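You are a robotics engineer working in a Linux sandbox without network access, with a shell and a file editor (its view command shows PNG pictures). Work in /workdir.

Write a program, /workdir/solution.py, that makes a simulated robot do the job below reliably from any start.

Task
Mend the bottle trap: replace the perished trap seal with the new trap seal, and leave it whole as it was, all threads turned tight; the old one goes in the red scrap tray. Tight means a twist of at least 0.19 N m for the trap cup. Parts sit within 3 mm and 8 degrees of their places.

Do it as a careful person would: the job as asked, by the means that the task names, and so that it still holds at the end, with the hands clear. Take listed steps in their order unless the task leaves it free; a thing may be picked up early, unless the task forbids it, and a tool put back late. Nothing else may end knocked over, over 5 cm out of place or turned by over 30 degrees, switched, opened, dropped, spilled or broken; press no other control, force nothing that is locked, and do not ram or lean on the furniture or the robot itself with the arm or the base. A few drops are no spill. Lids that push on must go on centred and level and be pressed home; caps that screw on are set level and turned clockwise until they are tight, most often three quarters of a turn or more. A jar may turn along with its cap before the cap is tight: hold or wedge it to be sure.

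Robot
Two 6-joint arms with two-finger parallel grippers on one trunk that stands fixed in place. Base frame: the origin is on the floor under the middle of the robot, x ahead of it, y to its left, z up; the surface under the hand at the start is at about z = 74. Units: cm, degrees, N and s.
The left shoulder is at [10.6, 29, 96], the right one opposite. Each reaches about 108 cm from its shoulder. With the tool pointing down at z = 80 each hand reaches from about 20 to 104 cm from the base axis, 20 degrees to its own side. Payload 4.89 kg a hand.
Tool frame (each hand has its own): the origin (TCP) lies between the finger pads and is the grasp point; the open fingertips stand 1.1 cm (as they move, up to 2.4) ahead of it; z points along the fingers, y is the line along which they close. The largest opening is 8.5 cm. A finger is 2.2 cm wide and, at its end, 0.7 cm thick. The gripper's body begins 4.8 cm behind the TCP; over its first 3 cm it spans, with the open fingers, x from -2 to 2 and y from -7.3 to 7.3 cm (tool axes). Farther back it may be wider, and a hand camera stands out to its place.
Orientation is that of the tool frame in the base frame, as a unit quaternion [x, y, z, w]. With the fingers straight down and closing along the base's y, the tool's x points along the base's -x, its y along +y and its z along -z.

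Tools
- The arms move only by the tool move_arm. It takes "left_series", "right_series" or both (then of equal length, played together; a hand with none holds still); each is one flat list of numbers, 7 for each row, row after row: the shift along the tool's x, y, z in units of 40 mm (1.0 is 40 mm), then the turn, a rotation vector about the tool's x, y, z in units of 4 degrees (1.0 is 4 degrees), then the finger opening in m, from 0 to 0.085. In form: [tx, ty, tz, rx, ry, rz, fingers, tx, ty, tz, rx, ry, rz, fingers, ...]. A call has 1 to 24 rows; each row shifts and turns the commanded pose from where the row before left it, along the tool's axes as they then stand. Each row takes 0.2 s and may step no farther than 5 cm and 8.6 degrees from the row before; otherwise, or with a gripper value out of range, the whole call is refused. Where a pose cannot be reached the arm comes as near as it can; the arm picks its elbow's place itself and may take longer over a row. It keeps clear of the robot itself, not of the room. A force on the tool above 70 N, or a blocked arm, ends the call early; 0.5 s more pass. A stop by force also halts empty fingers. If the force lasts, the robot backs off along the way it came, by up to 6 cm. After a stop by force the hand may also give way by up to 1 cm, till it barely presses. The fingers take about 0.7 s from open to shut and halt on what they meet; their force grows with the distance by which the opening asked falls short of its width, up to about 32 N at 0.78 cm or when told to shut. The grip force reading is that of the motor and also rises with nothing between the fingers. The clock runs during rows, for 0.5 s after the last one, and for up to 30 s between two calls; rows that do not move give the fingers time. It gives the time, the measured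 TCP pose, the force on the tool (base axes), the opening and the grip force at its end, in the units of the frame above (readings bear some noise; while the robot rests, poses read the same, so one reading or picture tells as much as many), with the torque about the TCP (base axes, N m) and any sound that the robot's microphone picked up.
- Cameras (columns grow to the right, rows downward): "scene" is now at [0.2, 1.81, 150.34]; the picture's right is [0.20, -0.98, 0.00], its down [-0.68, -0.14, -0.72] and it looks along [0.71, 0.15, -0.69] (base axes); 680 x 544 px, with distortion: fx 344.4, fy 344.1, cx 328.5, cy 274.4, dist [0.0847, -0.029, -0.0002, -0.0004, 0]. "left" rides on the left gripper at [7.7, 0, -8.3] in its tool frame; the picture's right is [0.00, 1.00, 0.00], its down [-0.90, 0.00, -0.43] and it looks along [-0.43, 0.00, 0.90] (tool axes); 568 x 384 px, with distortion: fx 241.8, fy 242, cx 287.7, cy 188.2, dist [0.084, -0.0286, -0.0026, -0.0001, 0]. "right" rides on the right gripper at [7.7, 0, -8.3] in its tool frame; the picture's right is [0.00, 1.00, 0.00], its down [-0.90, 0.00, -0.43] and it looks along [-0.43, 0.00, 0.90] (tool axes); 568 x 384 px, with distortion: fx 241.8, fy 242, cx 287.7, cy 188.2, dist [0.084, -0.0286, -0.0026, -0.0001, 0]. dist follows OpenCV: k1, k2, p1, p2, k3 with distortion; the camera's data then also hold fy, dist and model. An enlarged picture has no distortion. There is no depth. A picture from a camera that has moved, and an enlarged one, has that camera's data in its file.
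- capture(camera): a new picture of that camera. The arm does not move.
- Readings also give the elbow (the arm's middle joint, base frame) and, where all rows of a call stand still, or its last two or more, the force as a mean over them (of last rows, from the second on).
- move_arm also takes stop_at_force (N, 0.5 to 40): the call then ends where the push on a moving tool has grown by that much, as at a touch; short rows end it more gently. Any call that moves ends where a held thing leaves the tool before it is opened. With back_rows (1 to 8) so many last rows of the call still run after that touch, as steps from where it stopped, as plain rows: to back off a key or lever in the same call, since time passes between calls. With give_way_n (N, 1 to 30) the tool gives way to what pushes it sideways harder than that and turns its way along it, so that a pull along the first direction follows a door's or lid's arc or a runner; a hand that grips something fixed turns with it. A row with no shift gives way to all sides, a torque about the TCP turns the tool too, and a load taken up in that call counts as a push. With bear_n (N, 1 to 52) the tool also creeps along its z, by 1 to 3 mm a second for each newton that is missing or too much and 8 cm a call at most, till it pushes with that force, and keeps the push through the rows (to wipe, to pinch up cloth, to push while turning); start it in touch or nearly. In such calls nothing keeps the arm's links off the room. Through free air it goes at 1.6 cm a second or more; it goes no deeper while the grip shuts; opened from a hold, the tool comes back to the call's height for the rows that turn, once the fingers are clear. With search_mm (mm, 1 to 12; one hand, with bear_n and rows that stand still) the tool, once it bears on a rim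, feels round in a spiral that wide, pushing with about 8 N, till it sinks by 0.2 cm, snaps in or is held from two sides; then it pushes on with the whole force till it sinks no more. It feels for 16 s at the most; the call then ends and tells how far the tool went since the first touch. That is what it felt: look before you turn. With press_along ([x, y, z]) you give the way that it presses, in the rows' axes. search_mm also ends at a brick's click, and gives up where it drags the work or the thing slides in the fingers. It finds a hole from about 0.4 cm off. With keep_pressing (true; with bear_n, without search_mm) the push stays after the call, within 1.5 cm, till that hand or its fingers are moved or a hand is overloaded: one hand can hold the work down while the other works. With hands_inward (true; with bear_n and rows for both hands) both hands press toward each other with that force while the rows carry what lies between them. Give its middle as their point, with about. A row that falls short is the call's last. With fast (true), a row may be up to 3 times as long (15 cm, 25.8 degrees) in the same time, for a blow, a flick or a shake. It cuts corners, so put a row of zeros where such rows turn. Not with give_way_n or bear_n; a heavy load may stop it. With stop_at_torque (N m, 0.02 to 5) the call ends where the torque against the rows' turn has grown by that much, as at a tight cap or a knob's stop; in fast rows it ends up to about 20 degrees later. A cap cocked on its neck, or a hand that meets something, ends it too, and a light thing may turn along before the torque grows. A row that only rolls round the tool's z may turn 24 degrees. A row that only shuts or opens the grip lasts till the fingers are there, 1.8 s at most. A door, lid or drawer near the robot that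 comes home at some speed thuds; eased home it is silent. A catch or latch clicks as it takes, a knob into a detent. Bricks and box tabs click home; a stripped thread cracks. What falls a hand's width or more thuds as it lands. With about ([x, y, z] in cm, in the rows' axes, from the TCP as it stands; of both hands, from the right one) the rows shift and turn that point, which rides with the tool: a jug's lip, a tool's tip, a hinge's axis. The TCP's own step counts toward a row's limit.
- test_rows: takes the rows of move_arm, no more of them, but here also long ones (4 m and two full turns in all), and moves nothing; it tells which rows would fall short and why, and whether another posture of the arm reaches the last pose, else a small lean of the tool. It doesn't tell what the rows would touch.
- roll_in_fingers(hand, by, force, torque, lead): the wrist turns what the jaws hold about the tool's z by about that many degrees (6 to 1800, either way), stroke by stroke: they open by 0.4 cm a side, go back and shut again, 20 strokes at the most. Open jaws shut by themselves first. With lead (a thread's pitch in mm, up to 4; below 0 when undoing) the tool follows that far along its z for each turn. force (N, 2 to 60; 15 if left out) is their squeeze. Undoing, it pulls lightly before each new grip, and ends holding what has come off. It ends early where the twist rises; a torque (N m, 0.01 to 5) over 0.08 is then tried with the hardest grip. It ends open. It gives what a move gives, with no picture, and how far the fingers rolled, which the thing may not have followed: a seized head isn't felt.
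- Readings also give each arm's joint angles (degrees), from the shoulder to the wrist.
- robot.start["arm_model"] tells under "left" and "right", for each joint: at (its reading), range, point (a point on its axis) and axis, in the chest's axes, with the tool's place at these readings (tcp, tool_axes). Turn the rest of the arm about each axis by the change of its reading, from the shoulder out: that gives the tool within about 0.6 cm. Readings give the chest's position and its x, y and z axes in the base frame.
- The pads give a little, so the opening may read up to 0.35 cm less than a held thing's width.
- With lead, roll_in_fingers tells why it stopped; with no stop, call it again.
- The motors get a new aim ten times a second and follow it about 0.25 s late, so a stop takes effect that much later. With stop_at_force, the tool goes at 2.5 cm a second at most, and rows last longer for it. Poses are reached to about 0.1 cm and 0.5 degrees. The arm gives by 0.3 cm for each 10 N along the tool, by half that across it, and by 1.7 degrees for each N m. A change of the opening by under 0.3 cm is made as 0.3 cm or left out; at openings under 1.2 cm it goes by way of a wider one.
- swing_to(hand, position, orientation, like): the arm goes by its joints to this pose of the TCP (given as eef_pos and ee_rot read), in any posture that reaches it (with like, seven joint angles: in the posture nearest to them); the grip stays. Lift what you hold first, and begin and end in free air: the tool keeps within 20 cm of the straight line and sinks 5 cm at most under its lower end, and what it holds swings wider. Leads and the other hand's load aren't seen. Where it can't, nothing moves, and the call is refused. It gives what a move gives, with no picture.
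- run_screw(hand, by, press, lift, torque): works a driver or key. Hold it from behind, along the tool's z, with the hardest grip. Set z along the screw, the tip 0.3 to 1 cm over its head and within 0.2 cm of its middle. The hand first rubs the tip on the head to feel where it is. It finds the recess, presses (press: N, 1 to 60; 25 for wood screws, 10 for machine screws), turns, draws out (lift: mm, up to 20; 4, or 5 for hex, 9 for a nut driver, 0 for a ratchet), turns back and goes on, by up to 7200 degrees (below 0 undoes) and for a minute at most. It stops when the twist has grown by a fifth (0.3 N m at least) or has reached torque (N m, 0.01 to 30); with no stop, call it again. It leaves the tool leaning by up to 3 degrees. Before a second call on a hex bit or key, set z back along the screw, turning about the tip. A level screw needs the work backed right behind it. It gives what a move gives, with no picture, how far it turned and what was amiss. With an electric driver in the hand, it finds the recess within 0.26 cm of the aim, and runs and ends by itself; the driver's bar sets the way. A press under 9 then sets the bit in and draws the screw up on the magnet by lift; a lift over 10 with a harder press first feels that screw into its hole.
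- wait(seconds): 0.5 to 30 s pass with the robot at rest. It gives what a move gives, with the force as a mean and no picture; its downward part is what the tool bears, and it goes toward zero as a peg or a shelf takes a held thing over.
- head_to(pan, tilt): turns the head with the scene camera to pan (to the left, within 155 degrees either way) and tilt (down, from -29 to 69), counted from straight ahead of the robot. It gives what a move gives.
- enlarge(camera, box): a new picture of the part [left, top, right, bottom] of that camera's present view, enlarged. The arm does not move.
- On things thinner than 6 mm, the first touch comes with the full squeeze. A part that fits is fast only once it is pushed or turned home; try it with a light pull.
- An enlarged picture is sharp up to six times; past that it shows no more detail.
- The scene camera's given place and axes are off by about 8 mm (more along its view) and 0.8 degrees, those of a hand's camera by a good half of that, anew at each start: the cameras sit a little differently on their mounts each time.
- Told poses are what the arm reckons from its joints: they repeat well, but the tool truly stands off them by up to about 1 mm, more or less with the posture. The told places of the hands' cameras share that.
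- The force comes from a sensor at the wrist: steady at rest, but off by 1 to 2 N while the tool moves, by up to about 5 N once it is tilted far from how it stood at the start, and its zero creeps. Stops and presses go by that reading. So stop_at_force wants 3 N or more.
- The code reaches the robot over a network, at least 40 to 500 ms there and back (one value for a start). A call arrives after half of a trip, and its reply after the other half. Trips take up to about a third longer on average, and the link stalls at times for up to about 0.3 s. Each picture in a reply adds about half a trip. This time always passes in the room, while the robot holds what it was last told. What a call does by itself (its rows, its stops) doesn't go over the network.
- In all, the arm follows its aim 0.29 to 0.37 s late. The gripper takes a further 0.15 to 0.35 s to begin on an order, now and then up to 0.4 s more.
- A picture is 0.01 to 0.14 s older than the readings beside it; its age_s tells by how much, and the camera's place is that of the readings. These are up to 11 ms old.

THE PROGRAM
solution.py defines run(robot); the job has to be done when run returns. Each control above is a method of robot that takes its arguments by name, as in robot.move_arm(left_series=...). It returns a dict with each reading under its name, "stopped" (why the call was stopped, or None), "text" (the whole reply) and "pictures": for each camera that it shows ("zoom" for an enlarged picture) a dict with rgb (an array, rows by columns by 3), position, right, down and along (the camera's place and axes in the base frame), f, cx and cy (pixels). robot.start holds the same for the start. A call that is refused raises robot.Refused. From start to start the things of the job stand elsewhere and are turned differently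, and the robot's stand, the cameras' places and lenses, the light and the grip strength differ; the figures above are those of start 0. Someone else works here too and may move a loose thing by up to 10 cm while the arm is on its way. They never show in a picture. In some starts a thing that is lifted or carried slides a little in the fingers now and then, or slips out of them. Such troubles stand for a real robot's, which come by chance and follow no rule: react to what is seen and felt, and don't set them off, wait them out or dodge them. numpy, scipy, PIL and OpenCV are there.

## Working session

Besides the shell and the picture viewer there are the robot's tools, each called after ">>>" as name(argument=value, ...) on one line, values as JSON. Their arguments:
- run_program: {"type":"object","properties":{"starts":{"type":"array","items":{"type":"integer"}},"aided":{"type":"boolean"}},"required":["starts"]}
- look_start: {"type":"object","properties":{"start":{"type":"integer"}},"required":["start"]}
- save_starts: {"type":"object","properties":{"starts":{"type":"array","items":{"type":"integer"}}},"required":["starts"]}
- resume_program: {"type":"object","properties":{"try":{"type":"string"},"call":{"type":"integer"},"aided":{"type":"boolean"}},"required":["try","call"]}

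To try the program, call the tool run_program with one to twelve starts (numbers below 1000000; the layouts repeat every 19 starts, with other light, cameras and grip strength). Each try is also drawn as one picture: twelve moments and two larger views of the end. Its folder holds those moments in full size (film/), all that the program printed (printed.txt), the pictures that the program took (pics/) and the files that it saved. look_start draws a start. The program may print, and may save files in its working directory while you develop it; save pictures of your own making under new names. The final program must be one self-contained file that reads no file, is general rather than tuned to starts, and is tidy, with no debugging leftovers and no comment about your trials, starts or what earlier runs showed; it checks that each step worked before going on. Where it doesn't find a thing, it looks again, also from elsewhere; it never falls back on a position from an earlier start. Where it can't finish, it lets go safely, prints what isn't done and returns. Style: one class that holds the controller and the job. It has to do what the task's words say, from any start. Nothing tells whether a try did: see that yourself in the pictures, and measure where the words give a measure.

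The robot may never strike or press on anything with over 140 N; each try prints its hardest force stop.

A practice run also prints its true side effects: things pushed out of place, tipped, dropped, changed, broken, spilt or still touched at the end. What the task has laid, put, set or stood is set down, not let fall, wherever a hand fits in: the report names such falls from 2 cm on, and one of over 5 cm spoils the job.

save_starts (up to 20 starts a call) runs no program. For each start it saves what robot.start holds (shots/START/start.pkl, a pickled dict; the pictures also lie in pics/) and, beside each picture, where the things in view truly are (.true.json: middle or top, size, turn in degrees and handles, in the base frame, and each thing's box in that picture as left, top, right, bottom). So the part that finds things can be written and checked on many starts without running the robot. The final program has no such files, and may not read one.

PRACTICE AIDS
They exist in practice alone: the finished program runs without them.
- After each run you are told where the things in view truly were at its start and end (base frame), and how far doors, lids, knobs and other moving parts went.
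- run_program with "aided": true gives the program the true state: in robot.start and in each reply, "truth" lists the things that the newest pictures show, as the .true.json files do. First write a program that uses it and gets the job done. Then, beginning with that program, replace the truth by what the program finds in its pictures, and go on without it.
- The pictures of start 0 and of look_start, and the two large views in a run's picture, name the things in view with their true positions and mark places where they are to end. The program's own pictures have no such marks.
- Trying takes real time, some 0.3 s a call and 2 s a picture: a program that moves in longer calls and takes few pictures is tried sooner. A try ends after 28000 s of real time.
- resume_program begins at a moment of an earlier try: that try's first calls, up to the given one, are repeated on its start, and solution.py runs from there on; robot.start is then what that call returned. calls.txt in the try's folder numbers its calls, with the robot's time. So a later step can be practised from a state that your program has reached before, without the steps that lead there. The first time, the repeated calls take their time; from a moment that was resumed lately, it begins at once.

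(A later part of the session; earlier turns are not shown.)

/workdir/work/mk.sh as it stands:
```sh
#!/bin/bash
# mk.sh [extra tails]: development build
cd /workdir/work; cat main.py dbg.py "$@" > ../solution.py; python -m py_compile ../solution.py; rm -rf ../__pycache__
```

```bash
cd /workdir; sed -n 1,460p work/main.py
```

```text
"""Mends the bottle trap: cup and sieve off, old seal into the scrap tray, new seal on, sieve and cup back."""

from types import SimpleNamespace

import cv2
import numpy as np
from scipy.spatial.transform import Rotation


class Mender:
    """Controller and job. Lengths are in cm and angles in degrees; heights count from the table.

    The tool's attitude is a yaw about the vertical (0: camera on the robot's side) and a pitch about
    the line along which the fingers close (0: straight down).
    """

    REACH = 79.0        # of the stretched arm, from its shoulder joint to its wrist
    LOOK = 20.0         # height of the tool for close looks and for moves with an empty hand
    TIPS = 2.43         # how far nearly shut fingertips stand ahead of the tool's origin
    TUBE_TOP = 11.8     # the trap's bare tube
    CUP_TOP = 14.03     # the cup, screwed home
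    PITCH = 0.3         # of the cup's thread
    TIGHT = 0.3         # N m, the twist that the cup is given
    TRIES = 12          # at a step that goes amiss
    NEAR = ((-8.0, 12.0), (-8.0, -12.0))
    FAR = ((-24.0, -25.0), (0.0, -32.0), (0.0, 32.0), (-24.0, 25.0))

    def __init__(self, robot):
        self.robot, self.state = robot, robot.start
        self.hand, self.held, self.rows = None, None, []
        self.table, self.top = 74.0, self.CUP_TOP
        self.tint, self.bias = {}, np.zeros(2)
        self.axis, self.trap, self.clutter = None, [], np.zeros((0, 3))
        turns = range(0, 180, 10)
        seal = dict(forms=[(self.ring, 0.6, None)], sure=0.4, radius=2.35, height=0.8,
                    grip=2.88, aside=1.83, opening=3.0, widths=(0.5, 1.6, 1.6), carry=16.5)
        self.new_seal = self.part("new seal", "blue", **seal)
        self.old_seal = self.part("old seal", "dark", **seal)
        self.cup = self.part("cup", "grey", sure=0.62, radius=2.85, height=6.6, seat=15.0,
                             forms=[(self.disc(2.55), 6.6, None)] + [(self.block(3.3, 1.9, a), 4.8, a) for a in turns],
                             grip=4.2, aside=0.0, opening=8.5, widths=(5.0, 5.5, 6.0), carry=21.5)
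        self.sieve = self.part("sieve", "grey", sure=0.58, radius=2.35, height=3.9, seat=13.5,
                               forms=[(self.disc(2.2), 3.0, None)],
                               grip=2.9, aside=0.0, opening=7.0, widths=(3.5, 4.2, 5.0), carry=18.0)
        self.tray = self.part("scrap tray", "red", sure=0.5, height=2.5,
                              forms=[(self.block(6.5, 5.0, a), 1.8, a) for a in turns])

    @staticmethod
    def part(name, colour, **facts):
        """A loose thing.

        forms: its outlines from above, each with its height and its turn (None if round); sure: the
        least match that counts; grip, aside, opening: the tool's height, its offset and its opening to
        take the part from the table; widths: least width held, most when upright, most of all; carry:
        the tool's height that takes it over the trap; seat: its top when it is set on the trap.
        """
        return SimpleNamespace(name=name, colour=colour, place=None, turn=None, **facts)

    # ---------------------------------------------------------------- the arm

    def use(self, hand):
        self.hand = hand
        self.pos, self.rot = self.reading("eef_pos"), Rotation.from_quat(self.reading("ee_rot"))
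        self.yaw, self.pitch, self.opening = 0.0, 0.0, min(self.width(), 8.5)
        self.resync(1.0)

    def reading(self, name):
        return np.array(self.state[f"{self.hand}_{name}"], float)

    def width(self):
        return float(self.reading("width"))

    def height(self):
        return self.reading("eef_pos")[2] - self.table

    def at(self, xy, height):
        return np.array([xy[0], xy[1], self.table + height])

    @staticmethod
    def attitude(yaw, pitch=0.0):
        return Rotation.from_euler("yz", [180.0 - pitch, yaw], degrees=True)

    @staticmethod
    def toward(angle):
        return np.array([np.cos(np.radians(angle)), np.sin(np.radians(angle))])

    def shoulder(self, hand):
        return np.array(self.robot.start["chest position"]) + self.robot.start["arm_model"][hand]["point"][0]

    def heading(self, xy):
        """The yaw in the middle of the wrist's range at a place."""
        out = np.array(xy[:2]) - self.shoulder(self.hand)[:2]
        offset = np.arcsin(13.3 / max(np.linalg.norm(out), 14.0))
        return np.degrees(np.arctan2(out[1], out[0]) + (offset if self.hand == "left" else -offset))

    def stretch(self, pos, yaw=0.0, pitch=0.0, hand=None):
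        """How far the arm has to stretch for a pose."""
        wrist = pos - 24.2 * self.attitude(yaw, pitch).as_matrix()[:, 2] - self.shoulder(hand or self.hand)
        level = np.sqrt(max(wrist[0] ** 2 + wrist[1] ** 2 - 13.3 ** 2, 1.0))
        tilt = np.radians(abs(pitch))
        return np.hypot(level - 10.0 * np.cos(tilt), wrist[2] - 10.0 * np.sin(tilt))

    def in_reach(self, pos, yaw=0.0, pitch=0.0):
        """The position itself, or else the nearest one toward the shoulder that the tool can take."""
        home = np.append(self.shoulder(self.hand)[:2], pos[2])
        while self.stretch(pos, yaw, pitch) > self.REACH:
            pos = pos + 0.01 * (home - pos)
        return pos

    def resync(self, share):
        """Moves the tracked command by a share of the way to the measured pose."""
        self.pos = self.pos + share * (self.reading("eef_pos") - self.pos)
        error = (self.rot.inv() * Rotation.from_quat(self.reading("ee_rot"))).as_rotvec()
        self.rot = self.rot * Rotation.from_rotvec(share * error)
        _, side, down = self.rot.as_matrix().T
        heading = self.heading(self.pos)
        yaw = heading + (np.degrees(np.arctan2(-side[0], side[1])) - heading + 180.0) % 360.0 - 180.0
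        pitch = np.degrees(np.arctan2(down[:2] @ self.toward(yaw), -down[2]))
        self.yaw = yaw if abs(yaw - self.yaw) > 0.7 else self.yaw
        self.pitch = pitch if abs(pitch - self.pitch) > 2.5 else self.pitch

    def aim(self, pos, yaw=None, pitch=None, step=4.0, turn=7.0):
        """Adds the rows of a straight move to those waiting to be played."""
        start = np.array([*self.pos, self.yaw, self.pitch])
        end = np.array([*pos, self.yaw if yaw is None else yaw, self.pitch if pitch is None else pitch])
        count = int(np.ceil(max(np.linalg.norm((end - start)[:3]) / step, np.linalg.norm((end - start)[3:]) / turn, 1.0)))
        for pose in np.linspace(start, end, count + 1)[1:]:
            rot = self.attitude(*pose[3:])
            shift, twist = self.rot.inv().apply(pose[:3] - self.pos), (self.rot.inv() * rot).as_rotvec(degrees=True)
            self.rows.append([*shift / 4.0, *twist / 4.0, self.opening / 100.0])
            self.pos, self.rot, self.yaw, self.pitch = pose[:3], rot, *pose[3:]

    def play(self, **options):
        """Plays the waiting rows and tells why they were stopped, if they were."""
        rows, self.rows = self.rows, []
        for first in range(0, len(rows), 24):
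            series = [round(float(value), 6) for row in rows[first:first + 24] for value in row]
            self.state = self.robot.move_arm(**{f"{self.hand}_series": series}, **options)
            if self.state["stopped"]:
                break
        stop = self.state["stopped"]
        astray = np.linalg.norm(self.reading("eef_pos") - self.pos) > 1.5 and "bear_n" not in options
        if stop or astray or "bear_n" in options:
            self.resync(1.0)
        elif not options and np.linalg.norm(self.reading("force")) < 2.5:
            self.resync(0.4)
        if (stop and ("limit" in stop or "blocked" in stop)) or (astray and not stop):
            raise RuntimeError(f"the arm did not get where it was sent ({stop or 'out of reach'})")
        return stop

    def move(self, pos, yaw=None, pitch=None, step=4.0, **options):
        """A straight move. It goes on if a held thing shifts or slips, and tells of any other stop."""
        for _ in range(4):
            self.aim(pos, yaw, pitch, step)
            stop = self.play(**options)
            if not stop or "left the tool" not in stop:
                break
        return stop

    def roll(self, pos, yaw, rise=0.0, turn=20.0, **options):
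        """Turns the upright tool on the spot, rising as it turns."""
        self.aim(pos)
        self.aim(pos + [0.0, 0.0, rise], yaw, turn=turn)
        return self.play(**options)

    def fingers(self, opening):
        self.opening = opening
        self.rows.append([0.0] * 6 + [opening / 100.0])
        self.play()
        return self.width()

    def search(self):
        """Lets the held part feel its way onto the trap."""
        self.rows.append([0.0] * 6 + [self.opening / 100.0])
        self.play(bear_n=5, search_mm=6)

    def empty(self):
        """Shut fingers tell by their width that they are empty, those that press lightly on a seal by their force."""
        if self.opening == 0.0:
            return self.width() < self.held.widths[0]
        for _ in range(3):
            if self.reading("finger_force") > 1.0:
                return False
            self.fingers(self.opening)
        return True

    def holds(self):
        """Whether the part that was taken is still between the fingers."""
        if self.held and self.empty():
            print(f"The {self.held.name} slipped from the fingers.")
            self.held.place, self.held = self.pos[:2], None
        return self.held is not None

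    def headroom(self, way, least):
        """The lowest height, from the least up, at which the hand clears what stands along a way of (x, y, yaw, pitch)."""
        for level in (least, max(least, 26.0)):
            if all(self.clearance(self.clutter, self.at(pose, level), *pose[2:], self.opening) > 1.0 for pose in way):
                return level
        return 32.0

    def travel(self, pos, yaw, pitch=0.0, height=LOOK):
        """Rises, crosses over and comes down to a pose. Tells False, and stays high, if the load is lost."""
        loaded = self.held is not None
        for _ in range(4):
            if np.linalg.norm((pos - self.pos)[:2]) > 1.0 or abs(yaw - self.yaw) + abs(pitch - self.pitch) > 5.0:
                level = self.headroom(np.linspace([*self.pos[:2], self.yaw, self.pitch], [*pos[:2], yaw, pitch], 7), height)
                start, end = (self.at(p, max(level, p[2] - self.table)) for p in (self.pos, pos))
                self.aim(self.in_reach(start, self.yaw, self.pitch), step=2.0 if loaded else 4.0)
                self.aim(self.pos)
                for pose in np.linspace([*self.pos, self.yaw, self.pitch], [*end, yaw, pitch], 5 if pitch or self.pitch else 2)[1:]:
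                    self.aim(self.in_reach(pose[:3], *pose[3:]), *pose[3:])
                self.aim(self.pos)
            self.aim(self.in_reach(pos, yaw, pitch), yaw, pitch)
            stop = self.play()
            if loaded and not self.holds():
                self.move(self.in_reach(self.at(self.pos, 26.0), self.yaw, self.pitch))
                return False
            if not stop:
                return True
        raise RuntimeError(f"the arm was stopped again and again ({stop})")

    # ---------------------------------------------------------------- the pictures

    @staticmethod
    def disc(radius):
        return lambda x, y: np.hypot(x, y) - radius

    @staticmethod
    def ring(x, y):
        return np.abs(np.hypot(x, y) - 2.03) - 0.35

    def block(self, half_length, half_width, turn):
        c, s = self.toward(turn)
        return lambda x, y: np.maximum(np.abs(c * x + s * y) - half_length, np.abs(c * y - s * x) - half_width)

    @staticmethod
    def grid(centre, span, cell):
        steps = np.arange(-round(span / cell), round(span / cell) + 1) * cell
        return np.stack(np.meshgrid(centre[0] + steps, centre[1] + steps, indexing="ij"), -1)

    @staticmethod
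    def project(view, points):
        local = (points - view["position"]) @ np.array([view["right"], view["down"], view["along"]]).T
        x, y = np.moveaxis(np.clip(local[..., :2] / np.maximum(local[..., 2:], 0.1), -2.0, 2.0), -1, 0)
        k1, k2, p1, p2 = view["dist"][:4]
        r2 = np.minimum(x * x + y * y, 2.5)
        gain = 1.0 + k1 * r2 + k2 * r2 * r2
        return np.stack([view["cx"] + view["f"] * (x * gain + 2.0 * p1 * x * y + p2 * (r2 + 2.0 * x * x)),
                         view["cy"] + view["fy"] * (y * gain + 2.0 * p2 * x * y + p1 * (r2 + 2.0 * y * y))], -1)

    def overhead(self, view, mask, grid, height, unseen=np.nan):
        """A mask of a picture, laid out on a level grid."""
        points = np.dstack([grid, np.full(grid.shape[:2], self.table + height)])
        return cv2.remap(mask, self.project(view, points).astype(np.float32), None, cv2.INTER_LINEAR, borderValue=unseen)

    def view(self, camera):
        """A picture with soft masks of its colours, which are judged against the table's own."""
        view = dict(self.robot.capture(camera=camera)["pictures"][camera])
        rgb = view["rgb"] if camera == "scene" else view["rgb"][:int(view["cy"] + 0.12 * view["f"])]
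        r, g, b = (np.log(c + 6.0) for c in cv2.split(cv2.GaussianBlur(rgb.astype(np.float32), (0, 0), 0.8)))
        cool, red = 0.9 * (b - r), r - g
        if camera not in self.tint:
            self.tint[camera] = [np.nanmedian(self.overhead(view, c, self.grid((62.0, 0.0), 28.0, 1.0), 0.0)) for c in (cool, red)]
        cool, red = cool - self.tint[camera][0], red - self.tint[camera][1]

        def ramp(value, low, high):
            return np.clip((value - low) / (high - low), 0.0, 1.0)

        def dip(value):
            return cv2.morphologyEx(value, cv2.MORPH_BLACKHAT, cv2.getStructuringElement(cv2.MORPH_ELLIPSE, (23, 23)))

        view["light"] = g - np.median(g)
        view["red"] = ramp(red, 0.3, 0.7)
        view["blue"] = ramp(cool, 0.3, 0.6) if camera == "scene" else ramp(cool, 0.52, 0.8)
        view["slate"] = ramp(cool, 0.24, 0.38) - ramp(cool, 0.52, 0.8)
        view["grey"] = ramp(cool, 0.06, 0.15) * (1.0 - ramp(cool, 0.25, 0.33) * ramp(-view["light"], -0.2, 0.0))
        view["brown"] = ramp(np.minimum(dip(cool), -cool), 0.05, 0.11) * (1.0 - cv2.dilate(ramp(red, 0.25, 0.4), np.ones((9, 9))))
        view["dark"] = np.max([ramp(dip(r), 0.15, 0.45), dip(view["red"]), view["brown"]], 0) * (1.0 - ramp(cool, 0.2, 0.35))
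        view["table"] = 1.0 - ramp(cool, 0.07, 0.19) - view["red"]
        return view

    def match(self, view, inside, outside, forms, centre, span, cell=0.1):
        """For each form, how well and where its outline parts the one mask from the other."""
        band = max(0.4, 2.0 * cell)
        margin = round(9.0 / cell)
        patch, grid = self.grid((0.0, 0.0), margin * cell, cell), self.grid(centre, span + margin * cell, cell)
        maps = {h: [self.overhead(view, mask, grid, h, 0.5) for mask in (inside, outside)] for h in {form[1] for form in forms}}
        found = []
        for outline, height, _ in forms:
            depth = outline(patch[..., 0], patch[..., 1])
            edge = (depth * np.exp(-0.5 * (depth / band) ** 2)).astype(np.float32)
            kernels = np.maximum(-edge, 0.0), np.maximum(edge, 0.0)
            score = sum(cv2.matchTemplate(m, k / k.sum(), cv2.TM_CCORR) for m, k in zip(maps[height], kernels)) - 1.0
            i, j = np.unravel_index(score.argmax(), score.shape)
            found.append([score[i, j], *grid[i + margin, j + margin]])
        return np.array(found)

    def spot(self, view, part, centre, span, cell=0.1):
        """Matches a part's forms in a picture; things known to be something else don't count for or against it."""
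        inside = view[part.colour].copy()
        if part.colour == "grey":
            for body in self.bodies(part):
                hull = cv2.convexHull(self.project(view, body).astype(np.int32))
                cv2.fillConvexPoly(inside, hull, 0.5)
                cv2.polylines(inside, [hull], True, 0.5, 9)
        outside = 1.0 - inside
        if part.colour in ("blue", "dark"):
            outside = np.minimum(outside, 1.0 - view["grey"] * (view["light"] > 0.0))
        return self.match(view, inside, outside, part.forms, centre, span, cell)

    def look_round(self, xy, least, spread):
        """Three pictures from over a place, at yaws spread about the middle of the wrist's range."""
        yaws = self.heading(xy) + np.array([-spread, 0.0, spread])
        yaws = yaws if self.yaw < yaws[1] else yaws[::-1]
        level = self.headroom([(*xy, yaw, 0.0) for yaw in np.linspace(yaws[0], yaws[2], 7)], least)
        self.travel(self.at(xy, level), yaws[0], height=least)
        pos, views = self.in_reach(self.at(xy, level)), []
        for yaw in yaws:
            self.roll(pos, yaw)
            views.append(dict(self.view(self.hand), yaw=yaw))
        return views

    def slots(self, views, places):
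        """The way that the sieve's slots run, if they face up: then it lies on its side."""
        slopes = [np.gradient(self.overhead(view, view["light"], self.grid(place, 1.3, 0.1), 3.4, 0.0), 0.1)
                  for view, place in zip(views, places)]
        grain = np.array([(x + 1j * y) ** 2 for x, y in slopes])
        lined = abs(grain.mean()) ** 1.5 > 0.2 * abs(grain).mean()
        return np.degrees(np.angle(grain.mean())) / 2.0 + 90.0 if lined else None

    def hoop(self, views, seal, grid, height, turn, tilt):
        """How much of a seal each picture shows, for each middle on a grid, if it is tilted about a level line."""
        colour, (flat, steep) = "blue" if seal is self.new_seal else "brown", self.toward(tilt)
        rim = [(2.03 * (c * self.toward(turn) + s * flat * self.toward(turn + 90.0)), height + 2.03 * s * steep)
               for c, s in map(self.toward, range(0, 360, 30))]
        grids = [grid + self.attitude(view["yaw"]).as_matrix()[:2, :2] @ self.bias for view in views]
        return np.mean([[self.overhead(view, view[colour], g + shift, h, 0.5) for shift, h in rim] for view, g in zip(views, grids)], 1)

    def on_edge(self, views, seal, centre):
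        """The place and the turn of a seal that stands or leans on its edge, if one does."""
        grid, best = self.grid(centre, 11.0, 0.25), (0.66, None)
        for turn in range(0, 360, 15):
            for height, tilt in ((2.35, 90.0), (2.04, 60.0)):
                score = self.hoop(views, seal, grid, height, turn, tilt).min(0)
                best = max(best, (score.max(), (grid.reshape(-1, 2)[score.argmax()], turn)), key=lambda option: option[0])
        return best[1]

    def askew(self, seal):
        """The level line about which a seal hangs askew on the tube, if one does. A seated one is half hidden by the tube."""
        views, grid = self.look_round(self.axis, 22.0, 110.0), self.grid(self.axis, 1.6, 0.1)
        score, turn = max((self.hoop(views, seal, grid, 11.3, turn, tilt).mean(0).max(), turn)
                          for turn in range(0, 360, 10) for tilt in (25.0, 40.0, 55.0, 70.0))
        return turn if score > 0.68 else None

    def sight(self, part, guess):
        """Looks for a part near a place and notes where it is. Turning the wrist cancels the camera's mounting error."""
        for _ in range(3):
            views = self.look_round(guess, max(self.LOOK, part.forms[0][1] + 12.0), 110.0)
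            found = np.array([self.spot(view, part, guess, 11.0) for view in views])
            form = found[..., 0].clip(0.3).sum(0).argmax()
            scores, places = found[:, form, 0], found[:, form, 1:]
            standing = part.colour in ("blue", "dark") and scores.min() < part.sure and self.on_edge(views, part, guess)
            if standing:
                part.place, part.turn = standing
                return True
            if scores.max() < part.sure:
                return False
            good = (scores > 0.6 * scores.max()) & (np.linalg.norm(places - places[scores.argmax()], axis=1) < 3.0)
            views = [view for view, use in zip(views, good) if use]
            terms = [np.hstack([np.eye(2), self.attitude(view["yaw"]).as_matrix()[:2, :2]]) for view in views]
            terms.append(np.hstack([np.zeros((2, 2)), 0.15 * np.eye(2)]))
            solved = np.linalg.lstsq(np.vstack(terms), np.append(places[good], 0.15 * self.bias), rcond=None)[0]
            shift, guess = np.linalg.norm(solved[:2] - guess), solved[:2]
            if shift < 2.5:
                break
        if good.all():
            self.bias = solved[2:]
        part.place, part.turn = guess, self.slots(views, places[good]) if part is self.sieve else part.forms[form][2]
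        return True

    def survey(self, offsets=NEAR):
        """Pictures of the table from high above, taken at places round the trap."""
        return [view for offset in offsets for view in self.look_round(self.axis + offset, 31.0, 70.0)]

    def guesses(self, part, views):
        """The places where a part may be in the pictures of a survey, likeliest first."""
        found = [max(self.spot(view, part, view["position"], 45.0, 0.25), key=lambda match: match[0]) for view in views]
        places = []
        for score, *place in sorted(found, key=lambda match: -match[0]):
            if score > 0.25 and self.bareness(place, 12.0) > 0.3 and all(np.linalg.norm(place - other) > 5.0 for other in places):
                places.append(np.array(place))
        return places

    def locate(self, part):
        """Finds a part: where it was last, else round the trap, else farther out."""
        if part.place is not None and self.sight(part, part.place):
            return
        for offsets in (self.NEAR, self.FAR):
            if any(self.sight(part, guess) for guess in self.guesses(part, self.survey(offsets))):
                return
        raise RuntimeError(f"the {part.name} is not to be seen")

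    # ---------------------------------------------------------------- room for the hand

    def posts(self, centre, radius, heights):
        return np.array([self.at(centre + radius * self.toward(a), h) for a in range(0, 360, 30) for h in heights])

    def frame(self, centre, half_length, half_width, turn, height):
        along, across = self.toward(turn), self.toward(turn + 90.0)
        edge = [(a, b) for a in np.linspace(-1, 1, 11) for b in np.linspace(-1, 1, 11) if max(abs(a), abs(b)) == 1]
        return np.array([self.at(centre + a * half_length * along + b * half_width * across, height) for a, b in edge])

    def bodies(self, but=None):
        """Points on the surfaces of the trap and of the loose things, one set for each convex body."""
        bodies = self.trap + ([self.posts(self.axis, 1.7 if self.top < 13.0 else 2.4, (9.0, self.top))] if self.trap else [])
        for part in (self.cup, self.sieve, self.new_seal, self.old_seal):
            if part is not but and part is not self.held and part.place is not None:
                bodies.append(self.posts(part.place, part.radius, np.linspace(0.0, part.height, 3)))
        return bodies

    def obstacles(self, but=None):
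        rim = [] if self.tray.place is None else [self.frame(self.tray.place, 6.5, 5.0, self.tray.turn, self.tray.height)]
        return np.vstack([self.clutter, *rim, *self.bodies(but)])

    def clearance(self, points, pos, yaw, pitch, opening):
        """The gap between points and the hand, with the way that it comes by along its own axis."""
        x, y, z = ((points - pos) @ self.attitude(yaw, pitch).as_matrix()).T
        fingers, links = (-1.1, 1.1, opening / 2.0 + 1.0, 2.4), (-2.0, 2.0, min(opening / 2.0 + 3.4, 7.3), -1.4)
        knuckles, body, camera, wrist = (-2.0, 2.0, 7.3, -6.0), (-5.7, 3.8, 3.8, -10.0), (0.0, 9.9, 1.8, -8.3), (-7.0, 7.0, 7.0, -18.0)
        low, high, half, front = np.array([fingers, links, knuckles, body, camera, wrist]).T[..., None]
        gaps = np.array([np.maximum(low - x, x - high), np.abs(y) - half, z - front])
        return (np.linalg.norm(gaps.clip(0.0), axis=0) + gaps.max(0).clip(None, 0.0)).min(initial=99.0)

    def plan(self, place, height, opening, aside=0.0, yaws=None, pitches=(0.0, 15.0, -15.0, 30.0, -30.0, 42.0), but=None):
        """The pose at a place that leaves the hand room and is in reach, upright and little turned if it can be."""
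        points, heading, best = self.obstacles(but), self.heading(place), (-np.inf, None)
        points = points[np.linalg.norm(points[:, :2] - place, axis=1) < 35.0]
        for yaw in heading + np.arange(-135.0, 136.0, 15.0) if yaws is None else yaws:
            for pitch in pitches:
                pos = self.at(place + aside * self.toward(yaw + 90.0), height)
                if aside:
                    pos[:2] -= 1.5 * np.sin(np.radians(pitch)) * self.toward(yaw)
                over = pos - 5.0 * self.attitude(yaw, pitch).as_matrix()[:, 2]
                if abs(yaw - heading) < 150.0 and max(self.stretch(p, yaw, pitch) for p in (pos, over)) < self.REACH:
                    merit = min(self.clearance(points, pos, yaw, pitch, opening), 2.0) - 0.002 * abs(yaw - self.yaw)
                    merit -= 1.8 + 0.02 * abs(pitch) if pitch else 0.0
                    best = max(best, (merit, (pos, yaw, pitch)), key=lambda option: option[0])
        if best[1] is None:
            raise RuntimeError("a thing lies out of the arm's reach")
        return best[1]

    def bareness(self, place, radius):
        """The share of bare table round a place."""
        return self.bare[np.linalg.norm(self.floor - place, axis=-1) < radius].sum() / (np.pi * radius ** 2)

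    def free_place(self, part, pitches):
        """A bare place on the table near the trap, and a yaw with room for the hand there at the given pitches."""
        points, best = self.obstacles(part), (-np.inf, None, None)
        for radius in (13.0, 16.0, 20.0, 25.0, 30.0):
            for place in (self.axis + radius * self.toward(angle) for angle in range(0, 360, 20)):
```

```bash
cd /workdir; sed -n 460,1000p work/main.py
```

```text
            for place in (self.axis + radius * self.toward(angle) for angle in range(0, 360, 20)):
                room = np.linalg.norm(points[:, :2] - place, axis=1).min()
                if self.bareness(place, 7.0) < 0.9 or room < 5.0 or self.stretch(self.at(place, part.carry)) > self.REACH - 2.0:
                    continue
                near = points[np.linalg.norm(points[:, :2] - place, axis=1) < 35.0]
                for yaw in self.heading(place) + np.arange(-120.0, 121.0, 30.0):
                    pos = self.at(place, part.grip)
                    if all(self.stretch(pos, yaw, pitch) < self.REACH - 2.0 for pitch in pitches):
                        gap = min(self.clearance(near, pos, yaw, pitch, part.opening) for pitch in pitches)
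                        merit = min(gap, 4.0) + 0.5 * min(room, 10.0) - 0.15 * radius - 0.01 * abs(yaw - self.yaw)
                        merit -= 0.2 * max(self.stretch(pos) - self.REACH + 18.0, 0.0)
                        best = max(best, (merit, place, yaw), key=lambda option: option[0])
        if best[1] is None:
            raise RuntimeError("there is no free place on the table")
        return best[1:]

    # ---------------------------------------------------------------- getting to know the scene

    def choose_hand(self):
        """Finds the trap and the tray from the head, takes the hand that reaches them best and parks the other."""
        plates = [(self.block(4.5, 5.5, a), 0.6, a) for a in range(0, 180, 15)]
        for pan in (None, 0.0, 25.0, -25.0):
            if pan is not None:
                self.park_hand("left")
                self.park_hand("right")
                self.state = self.robot.head_to(pan=pan, tilt=45.0)
            view = self.view("scene")
            found = self.match(view, view["slate"], view["table"], plates, (68.0, 0.0), 45.0, 0.5)
            if found[:, 0].max() > 0.3:
                break
        else:
            raise RuntimeError("the trap is not to be seen")
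        self.axis = found[found[:, 0].argmax(), 1:]
        needs = [(self.axis, 22.0, 0.0)]
        for part, slack, cell in ((self.tray, 6.0, 0.5), (self.new_seal, 2.0, 0.25)):
            score, *place = max(self.spot(view, part, self.axis, 40.0, cell), key=lambda match: match[0])
            if score > 0.25:
                needs.append((place, 5.0, slack))
        hands = sorted(("left", "right"), key=lambda hand: max(self.stretch(self.at(p, h), hand=hand) - s for p, h, s in needs))
        self.park_hand(hands[1])
        self.use(hands[0])

    def park_hand(self, hand):
        self.use(hand)
        self.move(np.array([42.0, 50.0 if hand == "left" else -50.0, self.table + 38.0]), 0.0, 0.0)

    def map_table(self, views):
        """Notes where the table is bare. Whatever else stands on it is taken to rise steeply from its foot."""
        self.floor = self.grid(self.axis, 55.0, 1.0)
        masks = [view["table"] * (view["light"] > -0.45) + view["red"] + view["blue"] for view in views]
        seen = np.array([self.overhead(view, mask, self.floor, 0.0) for view, mask in zip(views, masks)])
        self.bare = cv2.medianBlur((seen > 0.7).any(0).astype(np.uint8), 3) > 0
        self.bare |= np.linalg.norm(self.floor - self.axis, axis=-1) < 9.0
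        rise = (3.0 * cv2.distanceTransform((~self.bare).astype(np.uint8), cv2.DIST_L2, 5) - 2.0).clip(0.0, 27.0)
        taken = ~self.bare & np.isfinite(seen).any(0)
        self.clutter = np.column_stack([self.floor[taken], self.table + rise[taken]])

    def model_trap(self, views):
        """Finds how the trap's plate and its side pipe are turned."""
        turns = np.arange(0.0, 360.0, 5.0)
        plates = [(self.block(4.5, 5.5, a), 0.6, a) for a in turns[:36]]
        plate = turns[sum(self.match(v, v["slate"], v["table"], plates, self.axis, 1.5, 0.25)[:, 0] for v in views).argmax()]
        spokes = np.array([[self.axis + r * self.toward(a) for r in np.arange(6.0, 11.0, 0.5)] for a in turns])
        grey = sum(self.overhead(v, v["grey"], spokes, 5.6, 0.0).mean(1) for v in views)
        pipe = turns[sum(np.roll(grey, k) for k in range(-2, 3)).argmax()]
        section = [(2.1 * c * self.toward(pipe + 90.0), 5.1 + 2.1 * s) for c, s in map(self.toward, range(0, 360, 45))]
        self.trap = [self.frame(self.axis, 4.5, 5.5, plate, 0.8), self.posts(self.axis, 2.9, (1.0, 3.0, 6.0, 9.0)),
                     np.array([self.at(self.axis + r * self.toward(pipe) + side, h) for r in np.arange(2.5, 12.0) for side, h in section])]

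    def find_trap(self):
        """Finds the trap's axis and height by sight and then by touch."""
        self.choose_hand()
        views = self.survey()
        lid = self.part("cup", "grey", sure=0.5, forms=[(self.disc(2.55), self.CUP_TOP, None)])
        if not self.sight(lid, self.axis):
            raise RuntimeError("the trap's cup is not to be seen")
        self.axis = lid.place
        self.table += self.probe() - self.CUP_TOP
        self.top = self.CUP_TOP
        self.fingers(8.5)
        for yaw in self.heading(self.axis) + np.array([0.0, -90.0]):
            self.roll(self.pos, yaw)
            self.move(self.at(self.axis, self.top - 2.4), step=1.0, stop_at_force=5)
            if not self.cup.widths[0] < self.fingers(0.0) < self.cup.widths[2]:
                raise RuntimeError("the trap's cup is not where it was seen")
            side = self.toward(yaw + 90.0)
            self.axis = self.axis + side * (side @ (self.reading("eef_pos")[:2] - self.axis))
            self.fingers(7.5)
        self.map_table(views)
        self.model_trap(views)
        for part in (self.tray, self.new_seal):
            for place in self.guesses(part, views)[:1]:
                found = [self.spot(view, part, place, 2.0, 0.25)[:, 0] for view in views]
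                part.place, part.turn = place, part.forms[sum(found).argmax()][2]

    def over_trap(self, opening, turn=None):
        """Brings the open hand over the trap, at a given turn from the middle of the wrist's range or much as it is."""
        heading, height = self.heading(self.axis), np.clip(self.height(), self.LOOK, 26.0)
        yaw = np.clip(self.yaw, heading - 120.0, heading + 120.0) if turn is None else heading + turn
        self.travel(self.at(self.axis, height), yaw, height=height)
        self.fingers(opening)

    def probe(self):
        """Feels how high the trap stands, which tells what is on it."""
        self.over_trap(2.0)
        if not self.move(self.at(self.axis, self.TUBE_TOP + self.TIPS - 1.0), step=0.4, stop_at_force=3):
            raise RuntimeError("the trap is not where it was found")
        self.top = self.height() - self.TIPS
        self.move(self.at(self.axis, max(self.LOOK, self.top + 4.5)))
        return self.top

    def press_seal(self):
        """Presses down beside the tube and tells how high above its seat a seal stands, None if there is none."""
        self.over_trap(3.7)
        self.move(self.at(self.axis, 10.6), step=0.5, stop_at_force=12)
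        proud = self.height() - 11.9
        self.move(self.at(self.axis, self.LOOK))
        return proud if proud > -0.35 else None

    # ---------------------------------------------------------------- handling parts on the table

    def back_out(self, distance):
        """Draws the tool back along its own axis."""
        pos = self.pos - distance * self.attitude(self.yaw, self.pitch).as_matrix()[:, 2]
        self.move(self.in_reach(pos, self.yaw, self.pitch))

    def approach(self, pos, yaw, pitch, clear, height=LOOK):
        """Travels to a point on the tool's axis that lies clear of a pose."""
        return self.travel(pos - clear * self.attitude(yaw, pitch).as_matrix()[:, 2], yaw, pitch, height)

    def grip(self, part, pos, yaw, pitch, look):
        """Comes in on a part, takes a last look if asked to, and shuts the fingers; backs out if they don't get it."""
        self.approach(pos, yaw, pitch, 11.0)
        self.fingers(part.opening)
        if self.move(pos, step=0.6, stop_at_force=4):
            self.back_out(0.3)
        there = np.linalg.norm(self.pos - pos) < 1.3
        if there and look:
            there = self.spot(self.view(self.hand), part, part.place, 1.2)[0, 0] > 0.1
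        if there and part.widths[0] < self.fingers(0.0) < part.widths[2]:
            self.held = part
            return True
        print(f"The {part.name} was not where it had been seen.")
        self.fingers(part.opening)
        self.back_out(max(11.0 - np.linalg.norm(self.pos - pos), 1.0))
        return False

    def lower(self, pos, yaw, pitch):
        """Carries the held part to a pose and lowers it till it touches; tells whether it is still held."""
        if not self.travel(pos + [0.0, 0.0, 3.5], yaw, pitch, self.held.carry):
            return False
        self.move(pos - [0.0, 0.0, 1.5], step=0.35, stop_at_force=4)
        if self.holds():
            return True
        self.back_out(11.0)
        return False

    def release(self):
        part, self.held = self.held, None
        self.fingers(min(self.width() + (2.0 if self.opening else 1.6), 8.5))
        self.back_out(part.height + 4.0)

    def set_aside(self):
        """Sets the held part down on a free place; tells whether it got there."""
        part = self.held
        place, yaw = self.free_place(part, [self.pitch])
        aside = part.aside if self.opening == 0.0 else 0.0
        part.place, part.turn = place, None
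        if not self.lower(self.at(place + aside * self.toward(yaw + 90.0), part.grip), yaw, self.pitch):
            return False
        self.release()
        return True

    def tip_over(self, lying, quarters):
        """Turns the held cup or sieve by quarter turns on a free place; a lying one stays caged by the fingers."""
        part = self.held
        place, yaw = self.free_place(part, (-45.0, 45.0))
        part.place = place

        def pose(pitch, lift=0.0):
            middle = self.at(place, (part.radius - 0.15 if lying else part.height / 2.0) + lift)
            return middle - self.attitude(yaw, pitch).as_matrix()[:, 2], yaw, pitch

        if not self.lower(self.at(place, part.grip), yaw, self.pitch):
            return
        for _ in range(quarters):
            self.held = None
            self.fingers(part.widths[2] + 0.3)
            self.move(*pose(0.0, 0.3))
            self.move(*pose(45.0))
            self.fingers(0.0)
            self.held, lying = part, not lying
            for pitch in (45.0, 0.0, -45.0):
                self.move(*pose(pitch, 3.0))
            if not self.holds():
                self.move(self.at(self.pos, 12.0))
                return
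            self.move(*pose(-45.0, -1.0), step=0.3, stop_at_force=4)
        self.release()

    def topple(self, seal, attempt):
        """Tips a standing seal over, or rolls it away from what it leans on; the ways with most room come first."""
        points = self.obstacles(seal)[:, :2] - seal.place

        def room(way):
            return min(4.0, *(np.linalg.norm(points - reach * way, axis=1).min() for reach in (-4.0, 3.0)))

        way = sorted((self.toward(seal.turn + side) for side in (90.0, -90.0, 0.0, 180.0)), key=room, reverse=True)[attempt % 4]
        pos, yaw, pitch = self.plan(seal.place - 4.0 * way, 5.4, 0.0, but=seal)
        self.approach(pos, yaw, pitch, 11.0)
        self.fingers(0.0)
        if not self.move(pos, step=0.6, stop_at_force=4):
            self.move(pos + np.append(6.5 * way, 0.0), step=0.6, stop_at_force=4)
        self.back_out(11.0)

    def pick(self, part):
        """Takes a part from the table, the right way up and with the tool upright."""
        missed = 0
        for attempt in range(self.TRIES):
            part.place = None if missed % 3 == 2 else part.place
            self.locate(part)
            lying = part.turn is not None
            if lying and part.aside:
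                print(f"The {part.name} stands on its edge.")
                self.topple(part, attempt)
                continue
            yaws = part.turn + 180.0 * np.arange(-2, 2) if lying else None
            pose = self.plan(part.place, part.grip, part.opening, part.aside, yaws, but=part)
            if not self.grip(part, *pose, look=part is self.new_seal and not missed):
                missed += 1
            elif self.pitch:
                self.back_out(8.0)
                if self.holds():
                    self.set_aside()
            elif lying or self.width() > part.widths[1]:
                print(f"The {part.name} is not the right way up.")
                self.tip_over(lying, 1 if lying else 2)
            else:
                return
        raise RuntimeError(f"the {part.name} could not be picked up")

    # ---------------------------------------------------------------- the steps of the job

    def unscrew(self):
        """Undoes the cup stroke by stroke till it comes up under a light pull."""
        height, heading = self.top - 2.4, self.heading(self.axis)
        self.over_trap(8.5, -110.0)
        self.move(self.at(self.axis, height), step=1.0, stop_at_force=5)
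        for _ in range(10):
            self.roll(self.at(self.axis, height), heading - 110.0)
            if self.fingers(0.0) < self.cup.widths[0]:
                break
            rise = self.PITCH * 220.0 / 360.0
            self.roll(self.at(self.axis, height), heading + 110.0, rise)
            height += rise
            if not self.move(self.at(self.axis, height + 1.0), step=0.3, stop_at_force=6):
                self.held = self.cup
                return
            self.move(self.at(self.axis, height))
            self.fingers(6.8)
        self.fingers(8.5)

    def lift_sieve(self):
        self.over_trap(6.0)
        self.move(self.at(self.axis, self.top - 1.0), step=1.0, stop_at_force=5)
        if self.fingers(0.0) > self.sieve.widths[0]:
            self.held = self.sieve
        else:
            self.fingers(6.0)

    def take_off(self, part):
        """Takes the cup or the sieve off the trap and sets it aside."""
        loosen, below = (self.unscrew, self.sieve.seat) if part is self.cup else (self.lift_sieve, self.TUBE_TOP)
        parked = False
        for _ in range(self.TRIES):
            if self.top < below + 0.3:
                if not parked:
                    self.locate(part)
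                return
            part.place = None
            loosen()
            parked = self.holds() and self.set_aside()
            self.probe()
        raise RuntimeError(f"the {part.name} does not come off")

    def pull_seal(self, turn):
        """Draws the old seal off its seat. Set down on the tube's rim on the way, it slides deep between the fingers."""
        self.over_trap(6.0, turn)
        self.move(self.at(self.axis, 11.05), step=1.0, stop_at_force=8)
        self.fingers(3.5)
        self.aim(self.at(self.axis, 15.5), step=4.6)
        self.aim(self.at(self.axis, 14.3))
        self.play()
        self.move(self.at(self.axis, 12.9), step=0.4, stop_at_force=25)
        self.move(self.at(self.axis, self.old_seal.carry))
        self.held = self.old_seal

    def unhook_seal(self, seal, line):
        """Lifts off a seal that hangs askew on the tube. Pinched along its level line, it does not bind."""
        self.over_trap(7.5, (line - self.heading(self.axis)) % 180.0 - 90.0)
        self.move(self.at(self.axis, 11.05), step=0.6, stop_at_force=4)
        self.fingers(3.6)
        self.move(self.at(self.axis, seal.carry), step=0.5, stop_at_force=15)
        if self.height() > seal.carry - 0.5:
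            self.held = seal
        else:
            self.fingers(7.5)

    def bin_seal(self):
        """Sets the held seal down in the tray, unless it slips; if the tray has gone from under it, it is found anew."""
        for _ in range(3):
            aside = self.old_seal.aside if self.opening == 0.0 else 0.0
            if not (self.holds() and self.lower(*self.plan(self.tray.place, 3.1, 5.6, aside))):
                return False
            if self.height() < 4.0 and self.spot(self.view(self.hand), self.tray, self.tray.place, 1.5)[:, 0].max() > 0.2:
                break
            print("The scrap tray was not where it had been seen.")
            self.back_out(8.0)
            self.locate(self.tray)
        self.old_seal.place = self.tray.place
        self.release()
        return True

    def seal_in_tray(self):
        pos, yaw, pitch = self.plan(self.tray.place, 13.0, self.opening)
        self.travel(pos, yaw, pitch, 13.0 if np.linalg.norm((self.pos - pos)[:2]) < 8.0 else self.LOOK)
        view = self.view(self.hand)
        trays = self.spot(view, self.tray, self.tray.place, 10.0)
        form = trays[:, 0].argmax()
        score, *place = self.spot(view, self.old_seal, trays[form, 1:], 7.0)[0]
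        return trays[form, 0] > 0.4 and score > 0.4 and self.tray.forms[form][0](*(place - trays[form, 1:])) < -2.0

    def scrap_old_seal(self):
        seal = self.old_seal
        for attempt in range(self.TRIES):
            self.locate(self.tray)
            line = self.askew(seal) if attempt else None
            if line is not None:
                self.unhook_seal(seal, line)
            elif attempt == 0 or self.press_seal() is not None:
                self.pull_seal(90.0 * (attempt % 2))
            else:
                self.pick(seal)
            if self.bin_seal() and self.seal_in_tray():
                return
            print("The old seal is not in the tray yet.")
        raise RuntimeError("the old seal does not get into the tray")

    def hang_seal(self):
        """Hangs the held seal over the tube by its wall, draws its far side clear of the rim and lets it slide down."""
        heading = self.heading(self.axis)
        yaw = np.clip(self.yaw, heading - 135.0, heading + 135.0)
        out = self.toward(yaw + 90.0)
        if self.travel(self.at(self.axis + 1.75 * out, 14.9), yaw, height=self.held.carry):
            self.search()
        if self.holds() and self.height() < 14.45:
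            self.move(self.at(self.pos, 14.27))
            self.move(self.at(self.pos[:2] - 0.8 * out, 14.27), step=0.06, stop_at_force=3)
            self.held = None
            self.fingers(2.2)

    def fit_new_seal(self):
        """Hangs the new seal over the tube, sees that it has slid down level and presses it home."""
        seal, line = self.new_seal, None
        for _ in range(self.TRIES):
            if line is None:
                self.pick(seal)
                self.hang_seal()
            else:
                self.unhook_seal(seal, line)
            if self.holds() and self.set_aside():
                line = None
            elif (line := self.askew(seal)) is None and (proud := self.press_seal()) is not None:
                if proud < 0.2:
                    seal.place = None
                    return
                line = self.yaw
            print("The new seal is not on its seat yet.")
        raise RuntimeError("the new seal does not go on")

    def put_on(self, part):
        """Sets the sieve on the trap, or the cup over the sieve."""
        seat, heading = part.seat - part.height + part.grip, self.heading(self.axis)
        for _ in range(self.TRIES):
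            if part is self.cup and self.top < self.sieve.seat - 0.3:
                self.put_on(self.sieve)
            below = self.top
            self.pick(part)
            yaw = np.clip(self.yaw, heading - 135.0, heading + 135.0)
            if self.travel(self.at(self.axis, part.carry - 1.0), yaw, height=part.carry):
                self.move(self.at(self.axis, seat - 1.0), step=0.4, stop_at_force=4)
                if self.holds() and self.height() > seat + 0.3:
                    self.search()
            placed = self.holds()
            if placed:
                self.release()
            if self.probe() > below + 0.3:
                part.place = None
                if self.top < part.seat + 0.25 and (placed or part is self.cup):
                    return
                print(f"The {part.name} has to be set on again.")
                self.take_off(part)
        raise RuntimeError(f"the {part.name} does not go on")

    def tighten(self):
        """Screws the cup down, in steps that shrink as it resists, and tells whether it ended tight and home."""
        height, heading, twist = self.top - 2.4, self.heading(self.axis), 0.0
        self.over_trap(8.5, 110.0)
        self.move(self.at(self.axis, height), step=1.0, stop_at_force=5)
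        for _ in range(10):
            self.roll(self.at(self.axis, height), heading + 110.0)
            zero = self.reading("torque")[2]
            self.fingers(0.0)
            for _ in range(30):
                turn = np.clip(60.0 * (self.TIGHT + 0.06 - twist), 3.0, 20.0)
                height = max(height - self.PITCH * turn / 360.0, self.CUP_TOP - 2.45)
                self.aim(self.at(self.axis, height), self.yaw - turn)
                self.play(stop_at_torque=0.5)
                twist = self.reading("torque")[2] - zero
                if twist > self.TIGHT or self.yaw < heading - (100.0 if twist < 0.1 else 140.0):
                    break
            self.fingers(6.8)
            if twist > self.TIGHT:
                break
        return self.probe() < self.CUP_TOP + 0.25 and twist > self.TIGHT

    def screw_on_cup(self):
        for _ in range(3):
            self.put_on(self.cup)
            if self.tighten():
                return
            print("The cup did not screw home.")
            self.take_off(self.cup)
        raise RuntimeError("the cup does not screw home")

    def let_go(self):
        """Sets down what is held, opens the fingers and lifts the hand clear."""
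        try:
            if self.holds():
                self.set_aside()
        finally:
            self.held = None
            self.fingers(min(self.width() + 2.0, 8.5))
            self.move(self.in_reach(self.at(self.pos, max(self.height(), 28.0))), pitch=0.0)

    def run(self):
        steps = [("find the trap", self.find_trap),
                 ("take the cup off", lambda: self.take_off(self.cup)),
                 ("take the sieve off", lambda: self.take_off(self.sieve)),
                 ("put the old seal in the scrap tray", self.scrap_old_seal),
                 ("fit the new seal", self.fit_new_seal),
                 ("put the sieve back", lambda: self.put_on(self.sieve)),
                 ("screw the cup on tight", self.screw_on_cup)]
        try:
            while steps:
                steps[0][1]()
                steps.pop(0)
            print("The trap is mended.")
        except (RuntimeError, self.robot.Refused) as trouble:
            print(f"Stopped: {trouble}. Not done: {', '.join(name for name, _ in steps)}.")
        try:
            if self.hand:
                self.let_go()
        except (RuntimeError, self.robot.Refused) as trouble:
            print(f"The hand could not be taken clear: {trouble}.")


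def run(robot):
    Mender(robot).run()
```

```bash
cd /workdir/work; cat dbg.py; cat an.py; ./mk.sh; tail -3 ../solution.py
```

```text
# ---- development tail
import time as _time, traceback as _tb
_log = open('log.txt', 'w')
def _p(*a):
    _log.write(' '.join(str(x) for x in a) + '\n'); _log.flush()
_print = print
def print(*a):
    _print(*a); _p('PRINT', *a)
np.set_printoptions(precision=2, suppress=True, linewidth=200)
def _fmt(v):
    if isinstance(v, SimpleNamespace): return v.name
    if isinstance(v, (float, np.floating)): return '%.2f' % v
    if isinstance(v, (tuple, list)): return '(' + ' '.join(_fmt(x) for x in v[:4]) + ')' if not (v and isinstance(v[0], dict)) else 'views'
    return str(v)
def _wrap(name, extra=None):
    f = getattr(Mender, name)
    def g(self, *a, **k):
        try:
            r = f(self, *a, **k)
        except Exception:
            _p('EXC in', name); raise
        _p('%6.1f' % self.state['t'], name, *[_fmt(x) for x in a], '->', _fmt(r), extra(self, *a) if extra else '')
        return r
    setattr(Mender, name, g)
_st = lambda s, *a: 'h %.2f w %.2f ff %.1f yaw %.0f' % (s.height(), s.width(), s.reading('finger_force'), s.yaw)
for _n in ('on_edge', 'askew', 'probe', 'press_seal', 'plan', 'free_place', 'guesses', 'seal_in_tray', 'tighten'): _wrap(_n)
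for _n in ('search', 'grip', 'lower', 'unscrew', 'lift_sieve', 'pull_seal', 'unhook_seal', 'hang_seal'): _wrap(_n, _st)
_wrap('sight', lambda s, p, g: '%s %s bias %s' % (p.place, p.turn, s.bias))
_wrap('find_trap', lambda s: '%s axis %s table %.2f clutter %d pipe %s tray %s seal %s' % (s.hand, s.axis, s.table, len(s.clutter), s.trap[2][-8:].mean(0)[:2] - s.axis, s.tray.place, s.new_seal.place))
_spot = Mender.spot
def _spot2(self, view, part, centre, span, cell=0.1):
    r = _spot(self, view, part, centre, span, cell); k = r[:, 0].argmax()
    if cell == 0.1: _p('         spot', part.name, r[k], part.forms[k][2], 'first %.2f' % r[0, 0], 'rest %.2f' % r[1:, 0].max(initial=0))
    return r
Mender.spot = _spot2
_play = Mender.play
def _play2(self, **o):
    try:
        return _play(self, **o)
    finally:
        s = self.state['stopped']
        if 'heard' in self.state['text']: _p('   HEARD', self.state['t'], [x for x in self.state['text'].split('\n') if 'heard' in x])
        if s and 'as much as' not in s and 'torque grew' not in s: _p('   STOP', self.state['t'], s[:100], self.width(), 'at', self.reading('eef_pos') - [*self.axis, self.table])
        if s and 'torque grew' in s: _p('   torque stop', self.state['t'], self.reading('torque'), self.reading('force'))
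Mender.play = _play2
_truth = {}
def _grab(self):
    for t in self.robot.capture(camera=self.hand).get('truth', []):
        _truth[t['name']] = t
_view = Mender.view
def _view2(self, camera):
    robot = self.robot
    class R:
        def capture(_, camera):
            r = robot.capture(camera=camera)
            for t in r.get('truth', []): _truth[t['name']] = t
            return r
    self.robot = R()
    try: return _view(self, camera)
    finally: self.robot = robot
Mender.view = _view2
_names = {'cup': 'trap cup', 'sieve': 'hair sieve', 'new seal': 'new trap seal', 'old seal': 'perished trap seal', 'scrap tray': 'red scrap tray'}
def _t(part):
    t = _truth.get(_names[part.name], {})
    return np.array(t.get('centre') or t.get('top') or [np.nan] * 3), t.get('tilt')
def _after(name, fn):
    f = getattr(Mender, name)
    def g(self, *a, **k):
        r = f(self, *a, **k); fn(self, r, *a); return r
    setattr(Mender, name, g)
_after('sight', lambda s, r, p, g: r and _p('   ERR', p.name, p.place - _t(p)[0][:2], 'z', _t(p)[0][2], 'tilt', _t(p)[1]))
def _seat(s, p):
    _truth.pop(_names[p.name], None); _grab(s); _p('   SEAT', p.name, _t(p)[0] - [*s.axis, 74], 'tilt', _t(p)[1])
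_after('fit_new_seal', lambda s, r: _seat(s, s.new_seal))
_after('put_on', lambda s, r, p: p is s.sieve and _seat(s, p))
_after('tighten', lambda s, r: _seat(s, s.cup))
_after('fingers', lambda s, r, o: o == 3.7 and _p('   empty', r, s.reading('finger_force')))
_fingers = Mender.fingers
def _fingers2(self, o):
    if o == 6.8: self._twist = self.reading('torque')[2]
    return _fingers(self, o)
Mender.fingers = _fingers2
_after('tighten', lambda s, r: _p('   TWIST %.2f' % s._twist))
import sys,glob,re
keys=sys.argv[2] if len(sys.argv)>2 else 'PRINT|EXC|SEAT|HEARD|Traceback'
for d in sorted(glob.glob(f'/workdir/runs/{int(sys.argv[1]):03d}_*'),key=lambda d:int(d.split('start')[1])):
    print('==',d.split('/')[-1])
    for l in open(d+'/log.txt'):
        if re.search(keys,l): print('  ',l.rstrip()[:170])
    return _fingers(self, o)
Mender.fingers = _fingers2
_after('tighten', lambda s, r: _p('   TWIST %.2f' % s._twist))
```

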